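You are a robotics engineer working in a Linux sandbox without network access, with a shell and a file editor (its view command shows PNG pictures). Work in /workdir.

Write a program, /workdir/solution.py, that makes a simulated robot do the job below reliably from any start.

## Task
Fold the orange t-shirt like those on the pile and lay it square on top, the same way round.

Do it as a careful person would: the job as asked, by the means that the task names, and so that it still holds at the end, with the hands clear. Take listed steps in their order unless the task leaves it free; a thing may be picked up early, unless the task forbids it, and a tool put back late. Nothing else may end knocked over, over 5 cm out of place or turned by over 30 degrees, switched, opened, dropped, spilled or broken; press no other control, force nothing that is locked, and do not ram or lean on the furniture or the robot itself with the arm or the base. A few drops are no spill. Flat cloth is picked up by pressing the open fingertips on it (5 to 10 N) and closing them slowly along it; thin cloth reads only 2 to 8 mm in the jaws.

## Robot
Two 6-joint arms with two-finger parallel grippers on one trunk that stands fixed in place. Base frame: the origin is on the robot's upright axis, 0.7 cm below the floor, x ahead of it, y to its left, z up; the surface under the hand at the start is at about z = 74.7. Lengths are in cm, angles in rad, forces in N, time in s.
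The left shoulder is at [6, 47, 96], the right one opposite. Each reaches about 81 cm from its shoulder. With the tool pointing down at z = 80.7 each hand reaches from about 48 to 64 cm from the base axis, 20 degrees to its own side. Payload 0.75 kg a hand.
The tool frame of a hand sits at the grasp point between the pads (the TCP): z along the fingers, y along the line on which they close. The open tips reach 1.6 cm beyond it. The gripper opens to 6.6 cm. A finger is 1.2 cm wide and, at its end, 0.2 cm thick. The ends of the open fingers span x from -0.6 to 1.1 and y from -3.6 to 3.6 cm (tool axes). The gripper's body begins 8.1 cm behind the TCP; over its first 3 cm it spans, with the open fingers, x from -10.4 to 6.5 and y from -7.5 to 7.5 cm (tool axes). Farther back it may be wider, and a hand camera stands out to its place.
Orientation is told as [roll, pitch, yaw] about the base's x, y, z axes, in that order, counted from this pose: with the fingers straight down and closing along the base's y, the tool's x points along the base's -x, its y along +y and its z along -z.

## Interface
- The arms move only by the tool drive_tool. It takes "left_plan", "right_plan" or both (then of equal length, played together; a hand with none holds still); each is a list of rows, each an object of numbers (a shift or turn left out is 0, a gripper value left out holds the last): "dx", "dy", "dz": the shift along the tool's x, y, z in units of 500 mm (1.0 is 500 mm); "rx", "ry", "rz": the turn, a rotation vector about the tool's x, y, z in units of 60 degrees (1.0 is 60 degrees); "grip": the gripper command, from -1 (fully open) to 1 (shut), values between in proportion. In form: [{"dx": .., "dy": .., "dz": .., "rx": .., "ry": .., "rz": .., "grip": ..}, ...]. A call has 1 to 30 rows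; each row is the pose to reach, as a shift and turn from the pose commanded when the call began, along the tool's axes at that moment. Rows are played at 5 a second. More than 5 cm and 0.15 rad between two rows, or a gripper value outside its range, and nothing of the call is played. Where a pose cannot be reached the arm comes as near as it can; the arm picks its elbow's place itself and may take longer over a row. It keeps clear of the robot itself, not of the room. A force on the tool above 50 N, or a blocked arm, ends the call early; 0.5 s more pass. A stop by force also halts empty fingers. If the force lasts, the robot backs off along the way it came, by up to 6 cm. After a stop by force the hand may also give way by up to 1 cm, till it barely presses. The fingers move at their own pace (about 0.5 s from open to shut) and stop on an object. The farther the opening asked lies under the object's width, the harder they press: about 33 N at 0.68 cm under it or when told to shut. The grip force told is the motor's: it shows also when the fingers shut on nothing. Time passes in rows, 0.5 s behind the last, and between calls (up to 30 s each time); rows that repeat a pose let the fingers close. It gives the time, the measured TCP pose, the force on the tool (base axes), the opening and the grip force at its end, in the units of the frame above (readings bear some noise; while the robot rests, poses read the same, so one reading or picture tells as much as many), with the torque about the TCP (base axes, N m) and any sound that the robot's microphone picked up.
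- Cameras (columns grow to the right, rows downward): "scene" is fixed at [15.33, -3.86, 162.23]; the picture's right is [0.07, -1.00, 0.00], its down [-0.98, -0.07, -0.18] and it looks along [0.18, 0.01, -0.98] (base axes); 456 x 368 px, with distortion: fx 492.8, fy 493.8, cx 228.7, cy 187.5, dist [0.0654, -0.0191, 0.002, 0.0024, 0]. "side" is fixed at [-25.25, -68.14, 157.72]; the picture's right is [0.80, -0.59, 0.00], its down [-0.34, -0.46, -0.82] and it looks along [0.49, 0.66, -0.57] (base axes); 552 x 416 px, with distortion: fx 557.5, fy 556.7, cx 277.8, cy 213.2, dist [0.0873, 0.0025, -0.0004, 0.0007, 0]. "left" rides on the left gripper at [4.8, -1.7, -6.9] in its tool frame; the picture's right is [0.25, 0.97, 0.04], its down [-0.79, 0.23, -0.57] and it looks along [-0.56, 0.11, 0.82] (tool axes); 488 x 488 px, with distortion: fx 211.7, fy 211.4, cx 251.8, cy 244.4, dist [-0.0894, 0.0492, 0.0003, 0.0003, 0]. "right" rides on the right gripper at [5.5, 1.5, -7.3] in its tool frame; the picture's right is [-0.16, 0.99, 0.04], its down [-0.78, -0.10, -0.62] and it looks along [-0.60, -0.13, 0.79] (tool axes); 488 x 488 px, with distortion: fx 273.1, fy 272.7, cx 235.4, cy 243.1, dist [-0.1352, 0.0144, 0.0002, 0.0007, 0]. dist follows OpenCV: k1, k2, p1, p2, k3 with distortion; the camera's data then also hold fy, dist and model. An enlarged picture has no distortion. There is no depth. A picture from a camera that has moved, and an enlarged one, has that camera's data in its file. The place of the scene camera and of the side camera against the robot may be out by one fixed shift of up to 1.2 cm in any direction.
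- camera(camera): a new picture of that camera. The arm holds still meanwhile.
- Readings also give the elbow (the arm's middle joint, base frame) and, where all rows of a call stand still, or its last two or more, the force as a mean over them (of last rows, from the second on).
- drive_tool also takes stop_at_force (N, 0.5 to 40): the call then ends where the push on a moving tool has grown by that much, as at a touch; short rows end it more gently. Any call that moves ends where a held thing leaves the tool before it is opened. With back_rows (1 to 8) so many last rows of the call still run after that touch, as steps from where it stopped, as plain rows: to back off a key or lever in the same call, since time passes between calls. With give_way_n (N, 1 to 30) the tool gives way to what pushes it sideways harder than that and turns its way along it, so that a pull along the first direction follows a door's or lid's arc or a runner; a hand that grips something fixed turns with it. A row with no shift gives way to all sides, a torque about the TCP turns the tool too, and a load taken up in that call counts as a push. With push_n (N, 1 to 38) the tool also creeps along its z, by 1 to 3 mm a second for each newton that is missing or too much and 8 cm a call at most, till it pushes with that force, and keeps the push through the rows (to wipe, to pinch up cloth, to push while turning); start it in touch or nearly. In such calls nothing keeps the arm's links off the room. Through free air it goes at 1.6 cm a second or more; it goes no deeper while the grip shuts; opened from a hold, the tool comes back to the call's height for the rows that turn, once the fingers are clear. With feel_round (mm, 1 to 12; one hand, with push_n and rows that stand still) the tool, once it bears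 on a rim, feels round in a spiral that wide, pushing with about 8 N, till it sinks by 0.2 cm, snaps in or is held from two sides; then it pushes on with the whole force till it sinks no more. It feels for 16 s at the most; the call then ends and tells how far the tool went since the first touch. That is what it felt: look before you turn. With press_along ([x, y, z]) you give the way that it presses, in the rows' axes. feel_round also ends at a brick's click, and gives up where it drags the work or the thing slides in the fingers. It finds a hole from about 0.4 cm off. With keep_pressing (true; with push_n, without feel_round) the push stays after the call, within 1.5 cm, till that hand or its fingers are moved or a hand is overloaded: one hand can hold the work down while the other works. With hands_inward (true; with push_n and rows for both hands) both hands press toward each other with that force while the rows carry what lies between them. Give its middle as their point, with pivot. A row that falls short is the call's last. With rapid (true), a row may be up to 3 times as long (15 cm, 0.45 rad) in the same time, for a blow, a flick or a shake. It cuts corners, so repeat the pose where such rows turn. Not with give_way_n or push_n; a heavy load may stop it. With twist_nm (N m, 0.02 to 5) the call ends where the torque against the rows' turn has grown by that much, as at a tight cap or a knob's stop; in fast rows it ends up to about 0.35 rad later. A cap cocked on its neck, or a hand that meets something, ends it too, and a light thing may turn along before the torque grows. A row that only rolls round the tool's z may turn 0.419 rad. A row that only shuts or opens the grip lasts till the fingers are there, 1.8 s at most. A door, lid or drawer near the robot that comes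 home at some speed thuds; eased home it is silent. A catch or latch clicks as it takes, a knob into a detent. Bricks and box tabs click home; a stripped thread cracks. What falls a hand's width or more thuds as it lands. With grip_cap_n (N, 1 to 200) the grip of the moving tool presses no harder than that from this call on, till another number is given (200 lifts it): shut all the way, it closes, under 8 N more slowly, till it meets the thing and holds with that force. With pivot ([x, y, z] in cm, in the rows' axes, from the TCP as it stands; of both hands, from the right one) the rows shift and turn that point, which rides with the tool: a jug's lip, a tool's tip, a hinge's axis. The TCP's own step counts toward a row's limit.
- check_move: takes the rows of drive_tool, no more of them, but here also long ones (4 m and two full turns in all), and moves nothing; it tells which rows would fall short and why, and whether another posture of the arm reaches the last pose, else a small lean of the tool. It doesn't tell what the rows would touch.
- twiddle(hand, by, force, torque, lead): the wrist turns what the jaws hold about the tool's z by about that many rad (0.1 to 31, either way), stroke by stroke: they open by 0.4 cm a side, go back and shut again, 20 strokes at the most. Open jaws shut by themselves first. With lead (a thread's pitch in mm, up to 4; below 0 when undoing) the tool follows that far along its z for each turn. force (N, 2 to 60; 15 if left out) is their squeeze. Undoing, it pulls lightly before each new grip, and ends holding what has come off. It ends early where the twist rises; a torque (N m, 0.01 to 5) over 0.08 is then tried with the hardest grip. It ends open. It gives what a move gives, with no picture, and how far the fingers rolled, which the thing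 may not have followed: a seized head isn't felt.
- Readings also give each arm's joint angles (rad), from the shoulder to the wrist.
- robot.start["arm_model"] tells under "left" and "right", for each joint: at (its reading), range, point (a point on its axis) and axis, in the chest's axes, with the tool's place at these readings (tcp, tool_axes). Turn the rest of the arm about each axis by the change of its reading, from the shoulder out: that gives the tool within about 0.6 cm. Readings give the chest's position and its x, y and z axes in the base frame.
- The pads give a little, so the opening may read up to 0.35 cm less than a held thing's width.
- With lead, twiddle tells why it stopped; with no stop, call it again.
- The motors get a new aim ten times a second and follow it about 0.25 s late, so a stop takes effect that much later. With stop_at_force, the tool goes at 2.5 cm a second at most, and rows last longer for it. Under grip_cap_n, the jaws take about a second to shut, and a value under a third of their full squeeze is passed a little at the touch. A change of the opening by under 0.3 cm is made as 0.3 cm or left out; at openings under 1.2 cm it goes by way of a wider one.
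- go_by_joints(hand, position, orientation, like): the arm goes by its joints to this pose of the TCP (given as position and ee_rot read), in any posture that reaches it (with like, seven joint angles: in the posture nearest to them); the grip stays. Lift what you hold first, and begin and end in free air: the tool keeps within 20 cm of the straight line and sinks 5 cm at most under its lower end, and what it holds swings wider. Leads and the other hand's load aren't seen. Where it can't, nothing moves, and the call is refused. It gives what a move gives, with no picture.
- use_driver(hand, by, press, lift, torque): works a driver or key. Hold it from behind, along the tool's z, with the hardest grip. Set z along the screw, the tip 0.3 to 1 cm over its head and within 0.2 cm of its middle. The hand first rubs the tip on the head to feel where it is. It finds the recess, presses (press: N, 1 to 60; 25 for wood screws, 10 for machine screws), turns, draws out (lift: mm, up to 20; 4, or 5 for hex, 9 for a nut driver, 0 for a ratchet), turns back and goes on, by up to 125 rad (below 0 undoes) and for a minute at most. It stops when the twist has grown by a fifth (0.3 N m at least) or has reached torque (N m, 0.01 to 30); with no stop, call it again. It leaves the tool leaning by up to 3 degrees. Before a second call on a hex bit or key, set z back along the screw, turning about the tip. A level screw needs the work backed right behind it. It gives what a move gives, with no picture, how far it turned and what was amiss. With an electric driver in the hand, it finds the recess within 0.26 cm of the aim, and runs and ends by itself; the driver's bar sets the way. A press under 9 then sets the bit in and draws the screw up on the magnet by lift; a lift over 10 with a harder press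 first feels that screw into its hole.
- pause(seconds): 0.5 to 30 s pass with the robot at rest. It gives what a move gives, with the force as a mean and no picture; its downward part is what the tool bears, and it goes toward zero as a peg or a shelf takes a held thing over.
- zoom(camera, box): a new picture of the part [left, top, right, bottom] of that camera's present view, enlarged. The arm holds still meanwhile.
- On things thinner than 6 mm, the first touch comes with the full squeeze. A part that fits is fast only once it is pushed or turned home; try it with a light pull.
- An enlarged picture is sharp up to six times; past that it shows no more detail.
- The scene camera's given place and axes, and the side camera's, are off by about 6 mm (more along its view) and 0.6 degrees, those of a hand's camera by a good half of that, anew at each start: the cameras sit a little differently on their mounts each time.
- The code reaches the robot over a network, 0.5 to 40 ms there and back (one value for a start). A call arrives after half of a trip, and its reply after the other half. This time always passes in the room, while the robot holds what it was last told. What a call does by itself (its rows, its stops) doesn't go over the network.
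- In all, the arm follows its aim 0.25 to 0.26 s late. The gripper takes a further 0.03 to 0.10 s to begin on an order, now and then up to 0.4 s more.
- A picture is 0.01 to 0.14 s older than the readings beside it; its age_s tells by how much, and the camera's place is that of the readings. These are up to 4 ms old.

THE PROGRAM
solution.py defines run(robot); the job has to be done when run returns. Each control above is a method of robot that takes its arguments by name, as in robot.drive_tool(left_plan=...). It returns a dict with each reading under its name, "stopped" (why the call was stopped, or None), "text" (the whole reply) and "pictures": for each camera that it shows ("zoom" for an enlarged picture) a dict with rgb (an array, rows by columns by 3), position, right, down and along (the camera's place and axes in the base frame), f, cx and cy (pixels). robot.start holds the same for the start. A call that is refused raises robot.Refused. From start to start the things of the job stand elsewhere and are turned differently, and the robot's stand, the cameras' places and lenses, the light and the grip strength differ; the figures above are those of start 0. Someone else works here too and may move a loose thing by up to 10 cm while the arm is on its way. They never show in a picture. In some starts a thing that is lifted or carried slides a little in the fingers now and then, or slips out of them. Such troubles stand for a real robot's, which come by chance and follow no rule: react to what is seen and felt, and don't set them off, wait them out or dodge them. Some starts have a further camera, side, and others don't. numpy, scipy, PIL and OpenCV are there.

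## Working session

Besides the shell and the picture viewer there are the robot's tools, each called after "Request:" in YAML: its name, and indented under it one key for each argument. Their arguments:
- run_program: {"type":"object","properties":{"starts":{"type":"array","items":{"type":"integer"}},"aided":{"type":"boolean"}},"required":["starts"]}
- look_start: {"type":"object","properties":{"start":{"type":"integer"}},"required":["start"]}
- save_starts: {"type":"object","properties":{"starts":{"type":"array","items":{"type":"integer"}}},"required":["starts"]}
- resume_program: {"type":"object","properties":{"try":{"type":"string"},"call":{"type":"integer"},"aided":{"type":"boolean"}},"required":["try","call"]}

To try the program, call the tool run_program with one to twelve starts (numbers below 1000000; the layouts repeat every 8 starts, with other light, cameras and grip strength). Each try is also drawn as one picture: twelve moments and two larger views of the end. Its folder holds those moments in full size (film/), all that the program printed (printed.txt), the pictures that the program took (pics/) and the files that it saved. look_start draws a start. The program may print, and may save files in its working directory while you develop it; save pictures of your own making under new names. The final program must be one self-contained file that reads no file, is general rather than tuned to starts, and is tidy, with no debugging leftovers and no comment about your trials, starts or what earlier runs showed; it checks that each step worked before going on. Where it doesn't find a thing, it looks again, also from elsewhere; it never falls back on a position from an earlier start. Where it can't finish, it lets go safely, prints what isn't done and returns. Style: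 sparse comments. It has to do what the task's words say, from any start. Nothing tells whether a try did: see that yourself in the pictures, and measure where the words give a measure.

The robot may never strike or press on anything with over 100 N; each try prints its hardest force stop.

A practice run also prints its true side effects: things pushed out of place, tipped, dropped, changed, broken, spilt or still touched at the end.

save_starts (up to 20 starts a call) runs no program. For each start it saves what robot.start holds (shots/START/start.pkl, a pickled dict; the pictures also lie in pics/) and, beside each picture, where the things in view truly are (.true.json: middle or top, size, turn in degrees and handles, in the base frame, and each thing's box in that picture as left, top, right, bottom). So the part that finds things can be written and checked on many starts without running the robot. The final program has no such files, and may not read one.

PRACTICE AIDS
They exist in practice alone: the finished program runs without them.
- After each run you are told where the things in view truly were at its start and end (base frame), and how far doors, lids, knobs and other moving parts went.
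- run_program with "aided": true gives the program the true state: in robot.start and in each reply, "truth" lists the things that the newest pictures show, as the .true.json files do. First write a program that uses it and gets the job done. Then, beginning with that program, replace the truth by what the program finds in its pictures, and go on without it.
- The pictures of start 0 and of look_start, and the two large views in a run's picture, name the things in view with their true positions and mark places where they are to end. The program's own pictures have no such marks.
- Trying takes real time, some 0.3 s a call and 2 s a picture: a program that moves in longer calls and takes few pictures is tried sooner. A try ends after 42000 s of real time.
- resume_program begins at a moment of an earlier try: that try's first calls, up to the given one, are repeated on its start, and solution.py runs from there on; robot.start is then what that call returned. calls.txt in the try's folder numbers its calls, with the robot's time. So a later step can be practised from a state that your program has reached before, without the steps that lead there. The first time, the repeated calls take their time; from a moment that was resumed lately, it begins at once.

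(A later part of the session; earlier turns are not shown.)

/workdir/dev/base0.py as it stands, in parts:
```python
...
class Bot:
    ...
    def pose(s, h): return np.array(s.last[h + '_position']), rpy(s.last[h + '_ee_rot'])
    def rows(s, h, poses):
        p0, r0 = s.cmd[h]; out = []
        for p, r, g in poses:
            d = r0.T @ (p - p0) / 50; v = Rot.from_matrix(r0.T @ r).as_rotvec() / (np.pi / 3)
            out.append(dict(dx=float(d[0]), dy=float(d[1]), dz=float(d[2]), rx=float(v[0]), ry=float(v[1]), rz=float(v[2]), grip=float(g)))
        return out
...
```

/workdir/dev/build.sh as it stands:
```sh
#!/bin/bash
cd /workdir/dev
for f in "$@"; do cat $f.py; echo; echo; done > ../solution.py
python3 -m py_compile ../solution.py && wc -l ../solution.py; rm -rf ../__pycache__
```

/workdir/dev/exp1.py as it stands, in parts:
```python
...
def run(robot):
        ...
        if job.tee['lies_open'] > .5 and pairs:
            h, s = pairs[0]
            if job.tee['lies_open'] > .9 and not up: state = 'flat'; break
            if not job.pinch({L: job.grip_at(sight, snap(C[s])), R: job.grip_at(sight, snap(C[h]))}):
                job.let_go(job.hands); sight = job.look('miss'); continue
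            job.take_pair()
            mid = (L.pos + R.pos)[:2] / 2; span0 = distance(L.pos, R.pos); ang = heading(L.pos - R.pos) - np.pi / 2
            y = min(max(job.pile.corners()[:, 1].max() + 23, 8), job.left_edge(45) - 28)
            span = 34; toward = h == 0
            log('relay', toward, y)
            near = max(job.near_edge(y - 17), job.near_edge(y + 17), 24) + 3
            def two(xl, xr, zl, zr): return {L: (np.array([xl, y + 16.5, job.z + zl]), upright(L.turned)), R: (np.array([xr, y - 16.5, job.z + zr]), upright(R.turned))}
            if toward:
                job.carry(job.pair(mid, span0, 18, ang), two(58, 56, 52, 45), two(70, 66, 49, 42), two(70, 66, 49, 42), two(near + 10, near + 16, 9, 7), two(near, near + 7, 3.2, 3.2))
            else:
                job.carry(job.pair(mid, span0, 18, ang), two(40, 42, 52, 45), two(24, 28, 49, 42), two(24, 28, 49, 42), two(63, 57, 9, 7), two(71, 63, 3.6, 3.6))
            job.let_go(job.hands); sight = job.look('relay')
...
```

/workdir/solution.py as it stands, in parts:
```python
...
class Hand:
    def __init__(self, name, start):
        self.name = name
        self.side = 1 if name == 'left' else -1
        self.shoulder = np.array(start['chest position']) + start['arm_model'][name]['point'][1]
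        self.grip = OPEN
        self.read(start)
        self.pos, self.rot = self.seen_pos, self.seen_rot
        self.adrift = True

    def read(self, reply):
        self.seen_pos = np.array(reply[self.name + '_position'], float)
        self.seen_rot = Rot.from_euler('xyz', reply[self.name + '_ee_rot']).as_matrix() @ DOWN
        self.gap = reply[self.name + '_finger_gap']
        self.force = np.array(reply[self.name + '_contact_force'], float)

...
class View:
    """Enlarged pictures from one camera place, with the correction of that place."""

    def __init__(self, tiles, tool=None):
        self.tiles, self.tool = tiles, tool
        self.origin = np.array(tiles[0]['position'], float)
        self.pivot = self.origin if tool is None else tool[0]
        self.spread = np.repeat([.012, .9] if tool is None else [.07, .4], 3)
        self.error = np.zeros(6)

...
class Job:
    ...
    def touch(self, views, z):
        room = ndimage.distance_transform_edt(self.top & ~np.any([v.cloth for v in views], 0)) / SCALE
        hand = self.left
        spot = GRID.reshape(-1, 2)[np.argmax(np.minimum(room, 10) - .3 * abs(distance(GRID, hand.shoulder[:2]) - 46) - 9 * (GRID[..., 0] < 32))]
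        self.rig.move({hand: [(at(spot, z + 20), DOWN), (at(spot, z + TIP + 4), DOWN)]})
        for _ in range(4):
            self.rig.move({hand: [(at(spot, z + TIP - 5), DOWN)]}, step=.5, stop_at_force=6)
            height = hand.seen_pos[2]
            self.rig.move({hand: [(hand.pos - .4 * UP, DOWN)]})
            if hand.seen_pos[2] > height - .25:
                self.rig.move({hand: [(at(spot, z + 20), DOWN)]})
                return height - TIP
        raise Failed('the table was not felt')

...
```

```bash
cd /workdir && sed -i 's/toward = h == 0/toward = h == 1/' dev/exp1.py && dev/build.sh motion vision scene job exp1 && cat > dev/mock.py <<'E'
"""Kinematic stand-in for the robot: only for catching Python errors and refused rows."""
import pickle, numpy as np, cv2, os, sys
from scipy.spatial.transform import Rotation as Rot
DOWN = np.diag([-1., 1., -1.])
class Refused(Exception): pass
class Mock:
    Refused = Refused
    def __init__(self, k=0):
        self.start = pickle.load(open(f'/workdir/shots/{k}/start.pkl', 'rb')); s = self.start
        self.z = 74.2; self.clock = 0
        self.pose = {h: [np.array(s[h + '_position']), Rot.from_euler('xyz', s[h + '_ee_rot']).as_matrix() @ DOWN, -1.] for h in ('left', 'right')}
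        self.mount = {}
        for h in self.pose:
            p, R, _ = self.pose[h]; c = s['pictures'][h]
            self.mount[h] = {k: R.T @ (np.array(c[k]) - (p if k == 'position' else 0)) for k in ('position', 'right', 'down', 'along')}
        rng = np.random.default_rng(0); n = cv2.GaussianBlur(rng.normal(size=(1200, 1800)).astype('f4'), (0, 0), 9, sigmaY=2.); n /= n.std()
        self.wood = (np.array([200, 170, 120]) * (1 + .05 * n[..., None])).astype('f4')
        self.wood[~self.poly([[22, -60], [80, -60], [80, 48], [22, 48]])] = 60
        self.pile = np.array([48., -36]), .4
        self.shapes = []; self.tee = None; self.on_release = lambda: None
    def px(self, p): return ((np.array([110, 90]) - np.asarray(p, float)) * 10)[..., ::-1]
    def poly(self, p):
        m = np.zeros((1200, 1800), 'u1'); cv2.fillPoly(m, [self.px(p).astype('i4')], 1); return m > 0
    def reply(self, **kw):
        r = dict(stopped=None, text='', clock=self.clock); r.update(kw)
        for h, (p, R, g) in self.pose.items():
            q = p.copy(); q[2] = max(q[2], self.z + 1.6 * -R[2, 2])
            r.update({h + '_position': q.tolist(), h + '_ee_rot': Rot.from_matrix(R @ DOWN.T).as_euler('xyz').tolist(), h + '_finger_gap': max(.4, 3.3 * (1 - g)), h + '_contact_force': [0, 0, 0]})
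        return r
    def drive_tool(self, left_plan=None, right_plan=None, **o):
        stopped = None; released = False
        if left_plan and right_plan: assert len(left_plan) == len(right_plan)
        for h, plan in (('left', left_plan), ('right', right_plan)):
            if not plan: continue
            assert 1 <= len(plan) <= 30
            p0, R0, g0 = self.pose[h]; sh = np.array([6, 47 if h == 'left' else -47, 96]); k = 3 if o.get('rapid') else 1
            for row in plan:
                p = p0 + R0 @ np.array([row['dx'], row['dy'], row['dz']]) * 50; R = R0 @ Rot.from_rotvec(np.array([row['rx'], row['ry'], row['rz']]) * np.pi / 3).as_matrix()
                assert np.linalg.norm(p - self.pose[h][0]) <= 5 * k and Rot.from_matrix(R.T @ self.pose[h][1]).magnitude() <= .15 * k and abs(row['grip']) <= 1, (h, p, self.pose[h][0], Rot.from_matrix(R.T @ self.pose[h][1]).magnitude())
                if np.linalg.norm(p - 20 * R[:, 2] - sh) > 60.2: print('out of reach', h, p)
                self.pose[h] = [p, R, row['grip']]
                if o.get('stop_at_force') and p[2] < self.z + 1.6: stopped = 'force'; break
            released |= g0 > .9 and self.pose[h][2] < .5
        self.clock += len(left_plan or right_plan) * .2 + .5
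        if released: self.on_release()
        return self.reply(stopped=stopped)
    def go_by_joints(self, hand, position, orientation):
        self.pose[hand][:2] = np.array(position), Rot.from_euler('xyz', orientation).as_matrix() @ DOWN; return self.reply()
    def zoom(self, camera, box):
        c = dict(self.start['pictures'][camera])
        if camera in self.pose:
            p, R, _ = self.pose[camera]; c.update({k: R @ v + (p if k == 'position' else 0) for k, v in self.mount[camera].items()})
        w, h = 2 * (box[2] - box[0]), 2 * (box[3] - box[1]); f, cx, cy = 2 * c['f'], 2 * (c['cx'] - box[0]), 2 * (c['cy'] - box[1])
        u, v = np.meshgrid(np.arange(w), np.arange(h)); d = ((u - cx) / f)[..., None] * np.array(c['right']) + ((v - cy) / f)[..., None] * np.array(c['down']) + np.array(c['along']); e = np.array(c['position'])
        def hit(z): return e[:2] + d[..., :2] * ((z - e[2]) / np.minimum(d[..., 2], -.01))[..., None]
        tex = self.wood.copy()
        for pts, col in self.shapes: tex[self.poly(pts)] = col
        q = self.px(hit(self.z)).astype('f4'); rgb = cv2.remap(tex, q[..., 0], q[..., 1], cv2.INTER_LINEAR, borderValue=(60, 60, 60))
        ce, a = self.pile; A = np.array([[np.cos(a), np.sin(a)], [-np.sin(a), np.cos(a)]])
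        for hh in (0, 1.4, 2.8, 4.2, 5.6):
            l = (hit(self.z + hh) - ce) @ A.T; rgb[(abs(l) < [10.8, 9.7]).all(-1)] = (200, 105, 45)
        rgb[np.linalg.norm(l - [-3.6, 0], axis=-1) < 4.3] = (160, 200, 80)
        out = dict(rgb=rgb.clip(0, 255).astype('u1'), f=f, cx=cx, cy=cy, **{k: c[k] for k in ('position', 'right', 'down', 'along')})
        return self.reply(pictures={'zoom': out}, truth=[self.tee] if self.tee else [])
ORANGE = (200, 105, 45)
HALF = np.array([[0, 5.5], [-3.5, 15], [-9, 23.5], [-17, 19], [-15, 15.5], [-43, 16]]); FLAT = np.vstack([HALF, HALF[::-1] * [1, -1]])
DIAG = np.vstack([HALF, [[-15, -16], [-9, -23.5], [-3.5, -15], [0, -5.5]]])
def place(p, xy, a): return np.array(p) @ np.array([[np.cos(a), np.sin(a)], [-np.sin(a), np.cos(a)]]) + xy
def load():
    os.makedirs('/tmp/mock', exist_ok=True); os.chdir('/tmp/mock'); ns = {}; exec(compile(open('/workdir/solution.py').read(), 'solution.py', 'exec'), ns); return ns
E
cat > dev/t_mock.py <<'E'
import sys; sys.path.insert(0,'/workdir/dev')
from mock import *
ns=load(); m=Mock()
def state(poly,own,lo):
    m.shapes=[(poly,ORANGE)]; m.tee=dict(name='orange t-shirt',top_z=76,own_corners=[[*c,74.3] for c in own],neck=[0,0,0],lies_open=lo)
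heap=np.array([[30,0],[35,-10],[48,-6],[50,8],[38,12]]); state(heap,heap[:4],.2)
F=FLAT*[1,-1]; D=DIAG*[1,-1]; own=np.array([[-43,16],[-43,-16],[-9,-23.5],[-9,23.5]])
seq=[(heap+[3,10],heap[:4]+[3,10],.3)]+[(place(D,[53,22],.85),place(own*[1,1],[53,22],.85),.6)]+[(place(F,[50,38],1.57),place(own,[50,38],1.57),.85)]*3
def rel():
    if seq: state(*seq.pop(0))
m.on_release=rel
ns['run'](m)
E
time python3 dev/t_mock.py; grep -v "^  [lr] " /tmp/mock/log.txt | cut -c1-220
```

```text
809 ../solution.py
crumpled 0.85
  ! None ['']
  ! None ['']
  ! None ['']
  ! None ['']
  ! None ['']
  ! force ['']
  ! None ['']
  ! None ['']
table z 74.20 stereo 74.19 [[22.0, -60.0], [80.0, -60.0], [80.0, 48.0], [22.0, 48.0]]
pile [ 47.94 -35.99] 23 [21.48 19.28  5.6 ]
LOOK 1 survey area 294 [[np.int64(30), np.int64(0), 74.3], [np.int64(35), np.int64(-10), 74.3], [np.int64(48), np.int64(-6), 74.3], [np.int64(50), np.int64(8), 74.3]] [0, 0, 0] 0.2 real 8
pinch [('left', array([35.81, -7.97, 74.2 ]), 66, array([  0., -14., -24.]))]
  ! None ['']
  ! None ['']
  ! None ['']
  ! None ['']
  ! None ['']
  ! None ['']
  ! None ['']
  ! None ['']
  ! None ['']
  ! None ['']
LOOK 2 drag area 294 [[np.int64(33), np.int64(10), 74.3], [np.int64(38), np.int64(0), 74.3], [np.int64(51), np.int64(4), 74.3], [np.int64(53), np.int64(18), 74.3]] [0, 0, 0] 0.3 real 10
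STATE 0 0.3 [] True
T1 [38.   0.2] [11.    0.2  13.54 23.28]
pinch [('left', array([38.82,  2.03, 74.2 ]), 66, array([  0.,   0., -24.]))]
  ! None ['']
  ! None ['']
  ! None ['']
  ! None ['']
  ! None ['']
  ! None ['']
  ! None ['']
  ! None ['']
LOOK 3 trail area 294 [[np.int64(33), np.int64(10), 74.3], [np.int64(38), np.int64(0), 74.3], [np.int64(51), np.int64(4), 74.3], [np.int64(53), np.int64(18), 74.3]] [0, 0, 0] 0.3 real 11
pinch [('right', array([38.69,  1.75, 74.2 ]), 66, array([  0.,   0., -24.]))]
  ! None ['']
  ! None ['']
  ! None ['']
  ! None ['']
  ! None ['']
span 41.5 reached 41.5
  ! None ['']
span 45.0 reached 45.0
  ! None ['']
span 48.5 reached 48.5
  ! None ['']
span 52.0 reached 52.0
  ! None ['']
span 55.5 reached 55.5
  ! None ['']
span 56.0 reached 56.0
  ! None ['']
  ! None ['']
  ! None ['']
  ! None ['']
  ! None ['']
  ! None ['']
LOOK 4 spread area 977 [[np.float64(12.600238244701082), np.float64(0.2546729131271306), 74.3], [np.float64(36.64121120919045), np.float64(-20.864787755192303), 74.3], [np.float64(64.71524120783204), np.float64(-0.271127
STATE 1 0.6 [] True
T1 [29.8 30.6] [34.88 51.92 46.61  0.42]
pinch [('left', array([31.18, 29.15, 74.2 ]), -46, array([ 0.,  0., 44.]))]
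  ! None ['']
  ! None ['']
  ! None ['']
  ! None ['']
  ! None ['']
  ! None ['']
  ! None ['']
  ! None ['']
  ! None ['']
LOOK 5 trail area 978 [[np.float64(12.600238244701082), np.float64(0.2546729131271306), 74.3], [np.float64(36.64121120919045), np.float64(-20.864787755192303), 74.3], [np.float64(64.71524120783204), np.float64(-0.2711275
pinch [('right', array([ 37.37, -18.4 ,  74.2 ]), 71, array([  0.,   0., -19.]))]
  ! None ['']
  ! None ['']
  ! None ['']
  ! None ['']
  ! None ['']
span 41.5 reached 41.5
  ! None ['']
span 45.0 reached 45.0
  ! None ['']
span 48.5 reached 48.5
  ! None ['']
span 52.0 reached 52.0
  ! None ['']
span 55.5 reached 55.5
  ! None ['']
span 56.0 reached 56.0
  ! None ['']
  ! None ['']
  ! None ['']
  ! None ['']
  ! None ['']
  ! None ['']
LOOK 6 spread area 1433 [[np.float64(33.96576302452912), np.float64(-4.987245138697155), 74.3], [np.float64(65.96575287834783), np.float64(-5.012727593440623), 74.3], [np.float64(73.49282560850152), np.float64(28.9812891
STATE 2 0.85 [(0, 3)] True
pinch [('left', array([28.74, 28.52, 74.2 ]), -14, array([   0.,    0., -104.])), ('right', array([35.56, -3.34, 74.2 ]), 47, array([  0.,   0., 137.]))]
  ! None ['']
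  ! None ['']
  ! None ['']
relay False 8
  ! None ['']
  ! None ['']
  ! None ['']
  ! None ['']
  ! None ['']
  ! None ['']
  ! None ['']
LOOK 7 relay area 1433 [[np.float64(33.96576302452912), np.float64(-4.987245138697155), 74.3], [np.float64(65.96575287834783), np.float64(-5.012727593440623), 74.3], [np.float64(73.49282560850152), np.float64(28.98128917
STATE 3 0.85 [(0, 3)] True
pinch [('left', array([28.74, 28.52, 74.2 ]), -14, array([   0.,    0., -104.])), ('right', array([35.56, -3.34, 74.2 ]), 47, array([  0.,   0., 137.]))]
  ! None ['']
  ! None ['']
  ! None ['']
relay False 8
  ! None ['']
  ! None ['']
  ! None ['']
  ! None ['']
  ! None ['']
  ! None ['']
  ! None ['']
LOOK 8 relay area 1433 [[np.float64(33.96576302452912), np.float64(-4.987245138697155), 74.3], [np.float64(65.96575287834783), np.float64(-5.012727593440623), 74.3], [np.float64(73.49282560850152), np.float64(28.98128917
END crumpled 0.85 19.870813608169556
real	0m20.515s
user	0m29.668s
sys	0m0.278s
```

Request:
run_program:
  starts: [16,17,18,19,20,21,22,23,24,25,26,27]
  aided: true

```text
start 16: the program ran to its end; ended at 277 s after 250 calls; force stops 0; side effects: none; picture: runs/007_start16/film.png
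truly, at the start (base frame, cm): orange t-shirt middle [36.0, -4.8, 77.7], its own corners (two of the hem, then the upper outer ends) [[29.8, -14.2, 75.1], [33.1, -11.2, 75.5], [38.4, -14.7, 74.8], [31.3, 5.5, 74.8]], the middle of its top edge [42.5, -12.8, 74.9], 20% lying open; folded orange t-shirt middle [49.4, -36.4, 79.6]; folded orange t-shirt middle [49.6, -36.9, 77.6]; folded orange t-shirt middle [49.8, -36.1, 75.7]
truly, at the end (base frame, cm): orange t-shirt middle [38.8, 8.3, 75.4], its own corners (two of the hem, then the upper outer ends) [[55.5, -5.0, 74.9], [53.3, 26.3, 74.8], [30.3, 30.9, 75.7], [27.3, -15.0, 76.4]], the middle of its top edge [37.6, 6.3, 75.3], 64% lying open; folded orange t-shirt middle [49.4, -36.4, 79.6]
crumpled 0.64

start 17: the program ran to its end; ended at 277 s after 255 calls; force stops 0; side effects: none; picture: runs/007_start17/film.png
truly, at the start (base frame, cm): orange t-shirt middle [43.9, 1.9, 77.3], its own corners (two of the hem, then the upper outer ends) [[42.5, -13.1, 75.9], [45.7, -8.1, 75.0], [44.4, -4.9, 74.8], [36.4, 12.9, 74.8]], the middle of its top edge [54.6, 3.9, 75.9], 23% lying open; folded orange t-shirt middle [48.4, -26.4, 79.7]; folded orange t-shirt middle [48.0, -26.9, 77.6]; folded orange t-shirt middle [48.8, -26.6, 75.7]
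truly, at the end (base frame, cm): orange t-shirt middle [31.0, 15.9, 76.1], its own corners (two of the hem, then the upper outer ends) [[29.9, -4.9, 75.7], [40.8, 12.2, 75.6], [28.1, 43.0, 76.7], [31.6, -5.2, 74.9]], the middle of its top edge [32.9, 22.5, 74.9], 34% lying open; folded orange t-shirt middle [48.4, -26.4, 79.7]; folded orange t-shirt middle [48.0, -26.9, 77.6]
crumpled 0.34

start 18: the program ran to its end; ended at 263 s after 226 calls; force stops 0; side effects: none; picture: runs/007_start18/film.png
truly, at the start (base frame, cm): orange t-shirt middle [48.5, 8.8, 76.8], its own corners (two of the hem, then the upper outer ends) [[40.3, 12.6, 73.9], [44.9, 7.5, 73.8], [47.3, 2.6, 73.8], [38.9, 19.5, 73.8]], the middle of its top edge [59.2, 7.5, 75.0], 19% lying open; folded orange t-shirt middle [41.8, -33.2, 78.6]; folded orange t-shirt middle [42.2, -33.7, 76.6]; folded orange t-shirt middle [42.1, -32.8, 74.7]
truly, at the end (base frame, cm): orange t-shirt middle [46.3, 13.4, 74.3], its own corners (two of the hem, then the upper outer ends) [[59.5, -10.4, 73.9], [39.3, -8.2, 74.3], [33.0, 24.6, 75.4], [65.2, 22.0, 73.8]], the middle of its top edge [46.4, 34.0, 73.9], 76% lying open; folded orange t-shirt middle [41.8, -33.2, 78.6]; folded orange t-shirt middle [42.2, -33.7, 76.6]
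crumpled 0.76

start 19: the program ran to its end; ended at 229 s after 231 calls; force stops 0; side effects: none; picture: runs/007_start19/film.png
truly, at the start (base frame, cm): orange t-shirt middle [43.2, -4.4, 77.4], its own corners (two of the hem, then the upper outer ends) [[35.9, -6.6, 74.2], [41.8, -4.7, 75.2], [45.5, -12.7, 74.1], [37.5, 5.4, 74.1]], the middle of its top edge [54.5, -9.6, 74.7], 17% lying open; folded orange t-shirt middle [47.0, -44.6, 78.9]; folded orange t-shirt middle [46.4, -44.7, 76.9]
truly, at the end (base frame, cm): orange t-shirt middle [32.0, 14.5, 75.3], its own corners (two of the hem, then the upper outer ends) [[43.5, 12.4, 74.9], [28.2, -9.1, 74.6], [23.9, -2.1, 74.2], [32.4, 27.9, 74.8]], the middle of its top edge [37.9, 17.1, 76.1], 35% lying open
crumpled 0.35

start 20: the program ran to its end; ended at 251 s after 230 calls; force stops 0; side effects: none; picture: runs/007_start20/film.png
truly, at the start (base frame, cm): orange t-shirt middle [45.6, -8.2, 76.7], its own corners (two of the hem, then the upper outer ends) [[37.5, -8.3, 74.1], [39.8, -16.2, 74.3], [44.5, -17.0, 74.0], [40.2, 1.5, 74.0]], the middle of its top edge [56.4, -9.7, 75.2], 20% lying open; folded orange t-shirt middle [38.6, -38.0, 78.9]; folded orange t-shirt middle [39.0, -38.4, 76.8]; folded orange t-shirt middle [38.9, -37.6, 74.9]
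truly, at the end (base frame, cm): orange t-shirt middle [45.9, 13.6, 74.5], its own corners (two of the hem, then the upper outer ends) [[60.4, -9.9, 74.2], [37.7, -7.5, 74.9], [30.5, 24.4, 75.0], [62.6, 18.5, 74.1]], the middle of its top edge [46.5, 34.1, 74.1], 77% lying open; folded orange t-shirt middle [38.6, -38.0, 78.9]
crumpled 0.77

start 21: the program ran to its end; ended at 209 s after 188 calls; force stops 0; side effects: none; picture: runs/007_start21/film.png
truly, at the start (base frame, cm): orange t-shirt middle [46.9, 9.9, 76.9], its own corners (two of the hem, then the upper outer ends) [[41.6, 13.6, 74.0], [47.7, 13.1, 75.9], [52.3, 3.9, 73.9], [41.3, 17.0, 73.9]], the middle of its top edge [58.8, 10.7, 74.0], 20% lying open; folded orange t-shirt middle [53.8, -19.8, 78.7]; folded orange t-shirt middle [53.7, -20.4, 76.7]; folded orange t-shirt middle [54.3, -19.7, 74.8]
truly, at the end (base frame, cm): orange t-shirt middle [47.1, 18.2, 74.4], its own corners (two of the hem, then the upper outer ends) [[62.2, -6.3, 75.3], [32.6, -2.6, 74.0], [24.7, 31.6, 75.8], [71.0, 24.5, 74.6]], the middle of its top edge [48.7, 38.8, 74.2], 89% lying open; folded orange t-shirt middle [54.0, -20.0, 78.8]; folded orange t-shirt middle [53.7, -20.4, 76.7]
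crumpled 0.89

start 22: the program crashed; ended at 22 s after 26 calls; force stops 0; side effects: none; picture: runs/007_start22/film.png
truly, at the start (base frame, cm): orange t-shirt middle [45.7, 2.9, 76.5], its own corners (two of the hem, then the upper outer ends) [[43.1, -0.5, 74.3], [47.3, -4.7, 78.2], [45.1, -8.5, 73.4], [38.2, 10.2, 73.4]], the middle of its top edge [55.0, 0.5, 74.3], 17% lying open; folded orange t-shirt middle [50.9, -34.5, 78.2]; folded orange t-shirt middle [51.0, -35.1, 76.2]; folded orange t-shirt middle [51.3, -34.3, 74.2]
truly, at the end (base frame, cm): orange t-shirt middle [45.7, 2.9, 76.5], its own corners (two of the hem, then the upper outer ends) [[43.1, -0.5, 74.3], [47.3, -4.7, 78.2], [45.1, -8.5, 73.4], [38.2, 10.2, 73.4]], the middle of its top edge [55.0, 0.5, 74.3], 17% lying open; folded orange t-shirt middle [50.9, -34.5, 78.2]
Traceback (most recent call last):
  File "solution.py", line 767, in run
    sight = job.survey()
  File "solution.py", line 623, in survey
    return self.interpret(views, 'survey')
           ~~~~~~~~~~~~~~^^^^^^^^^^^^^^^^^
  File "solution.py", line 653, in interpret
    raise Failed('the pile was not found')
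<run_path>.Failed: the pile was not found

start 23: the program ran to its end; ended at 267 s after 257 calls; force stops 0; side effects: none; picture: runs/007_start23/film.png
truly, at the start (base frame, cm): orange t-shirt middle [39.3, 1.6, 76.5], its own corners (two of the hem, then the upper outer ends) [[33.2, 1.2, 73.3], [40.7, -3.5, 73.6], [42.7, -4.0, 73.3], [35.6, 7.8, 73.3]], the middle of its top edge [49.4, -0.1, 73.3], 17% lying open; folded orange t-shirt middle [42.7, -45.1, 78.1]; folded orange t-shirt middle [42.9, -45.6, 76.1]; folded orange t-shirt middle [43.0, -44.8, 74.1]
truly, at the end (base frame, cm): orange t-shirt middle [31.6, 6.3, 74.3], its own corners (two of the hem, then the upper outer ends) [[28.2, -16.6, 74.7], [47.3, 4.6, 74.6], [27.6, 36.2, 74.2], [32.0, -15.4, 75.3]], the middle of its top edge [36.7, 11.6, 75.1], 37% lying open
crumpled 0.37

start 24: the program ran to its end; ended at 223 s after 226 calls; force stops 0; side effects: none; picture: runs/007_start24/film.png
truly, at the start (base frame, cm): orange t-shirt middle [36.0, -4.8, 77.7], its own corners (two of the hem, then the upper outer ends) [[29.8, -14.2, 75.1], [33.1, -11.2, 75.5], [38.4, -14.7, 74.8], [31.3, 5.5, 74.8]], the middle of its top edge [42.5, -12.8, 74.9], 20% lying open; folded orange t-shirt middle [49.4, -36.4, 79.6]; folded orange t-shirt middle [49.6, -36.9, 77.6]; folded orange t-shirt middle [49.8, -36.1, 75.7]
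truly, at the end (base frame, cm): orange t-shirt middle [43.0, 20.3, 78.1], its own corners (two of the hem, then the upper outer ends) [[46.3, 11.5, 75.1], [41.6, 16.3, 74.8], [34.5, 26.8, 76.6], [37.6, 16.9, 74.8]], the middle of its top edge [40.3, 20.4, 82.1], 15% lying open; folded orange t-shirt middle [49.4, -36.4, 79.6]
crumpled 0.15

start 25: the program crashed; ended at 22 s after 26 calls; force stops 0; side effects: none; picture: runs/007_start25/film.png
truly, at the start (base frame, cm): orange t-shirt middle [43.9, 1.9, 77.3], its own corners (two of the hem, then the upper outer ends) [[42.5, -13.1, 75.9], [45.7, -8.1, 75.0], [44.4, -4.9, 74.8], [36.4, 12.9, 74.8]], the middle of its top edge [54.6, 3.9, 75.9], 23% lying open; folded orange t-shirt middle [48.4, -26.4, 79.7]; folded orange t-shirt middle [48.0, -26.9, 77.6]; folded orange t-shirt middle [48.8, -26.7, 75.7]
truly, at the end (base frame, cm): orange t-shirt middle [43.9, 1.9, 77.3], its own corners (two of the hem, then the upper outer ends) [[42.5, -13.1, 75.9], [45.7, -8.1, 75.0], [44.4, -4.9, 74.8], [36.4, 12.9, 74.8]], the middle of its top edge [54.6, 3.9, 75.9], 23% lying open; folded orange t-shirt middle [48.4, -26.4, 79.7]; folded orange t-shirt middle [48.0, -26.9, 77.6]
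Traceback (most recent call last):
  File "solution.py", line 767, in run
    sight = job.survey()
  File "solution.py", line 623, in survey
    return self.interpret(views, 'survey')
           ~~~~~~~~~~~~~~^^^^^^^^^^^^^^^^^
  File "solution.py", line 653, in interpret
    raise Failed('the pile was not found')
<run_path>.Failed: the pile was not found

start 26: the program ran to its end; ended at 271 s after 255 calls; force stops 0; side effects: none; picture: runs/007_start26/film.png
truly, at the start (base frame, cm): orange t-shirt middle [48.5, 8.8, 76.8], its own corners (two of the hem, then the upper outer ends) [[40.3, 12.6, 73.9], [44.9, 7.4, 73.8], [47.3, 2.6, 73.8], [38.9, 19.5, 73.8]], the middle of its top edge [59.2, 7.5, 75.0], 19% lying open; folded orange t-shirt middle [41.8, -33.2, 78.6]; folded orange t-shirt middle [42.1, -33.7, 76.6]; folded orange t-shirt middle [42.1, -32.9, 74.7]
truly, at the end (base frame, cm): orange t-shirt middle [41.7, 10.6, 74.6], its own corners (two of the hem, then the upper outer ends) [[62.0, 22.2, 74.8], [55.8, -4.7, 73.9], [34.0, -9.6, 74.3], [34.9, 36.1, 76.7]], the middle of its top edge [45.7, 12.3, 74.4], 58% lying open; folded orange t-shirt middle [41.8, -33.2, 78.6]
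crumpled 0.58

start 27: the program ran to its end; ended at 279 s after 255 calls; force stops 0; side effects: none; picture: runs/007_start27/film.png
truly, at the start (base frame, cm): orange t-shirt middle [43.2, -4.4, 77.4], its own corners (two of the hem, then the upper outer ends) [[35.9, -6.6, 74.2], [41.8, -4.7, 75.2], [45.5, -12.7, 74.1], [37.5, 5.4, 74.1]], the middle of its top edge [54.5, -9.6, 74.7], 17% lying open
truly, at the end (base frame, cm): orange t-shirt middle [37.5, 10.8, 74.6], its own corners (two of the hem, then the upper outer ends) [[28.0, -16.5, 74.5], [47.4, 5.3, 75.2], [28.3, 36.7, 77.9], [54.1, -1.5, 74.1]], the middle of its top edge [48.8, 24.6, 74.2], 58% lying open
crumpled 0.58
```

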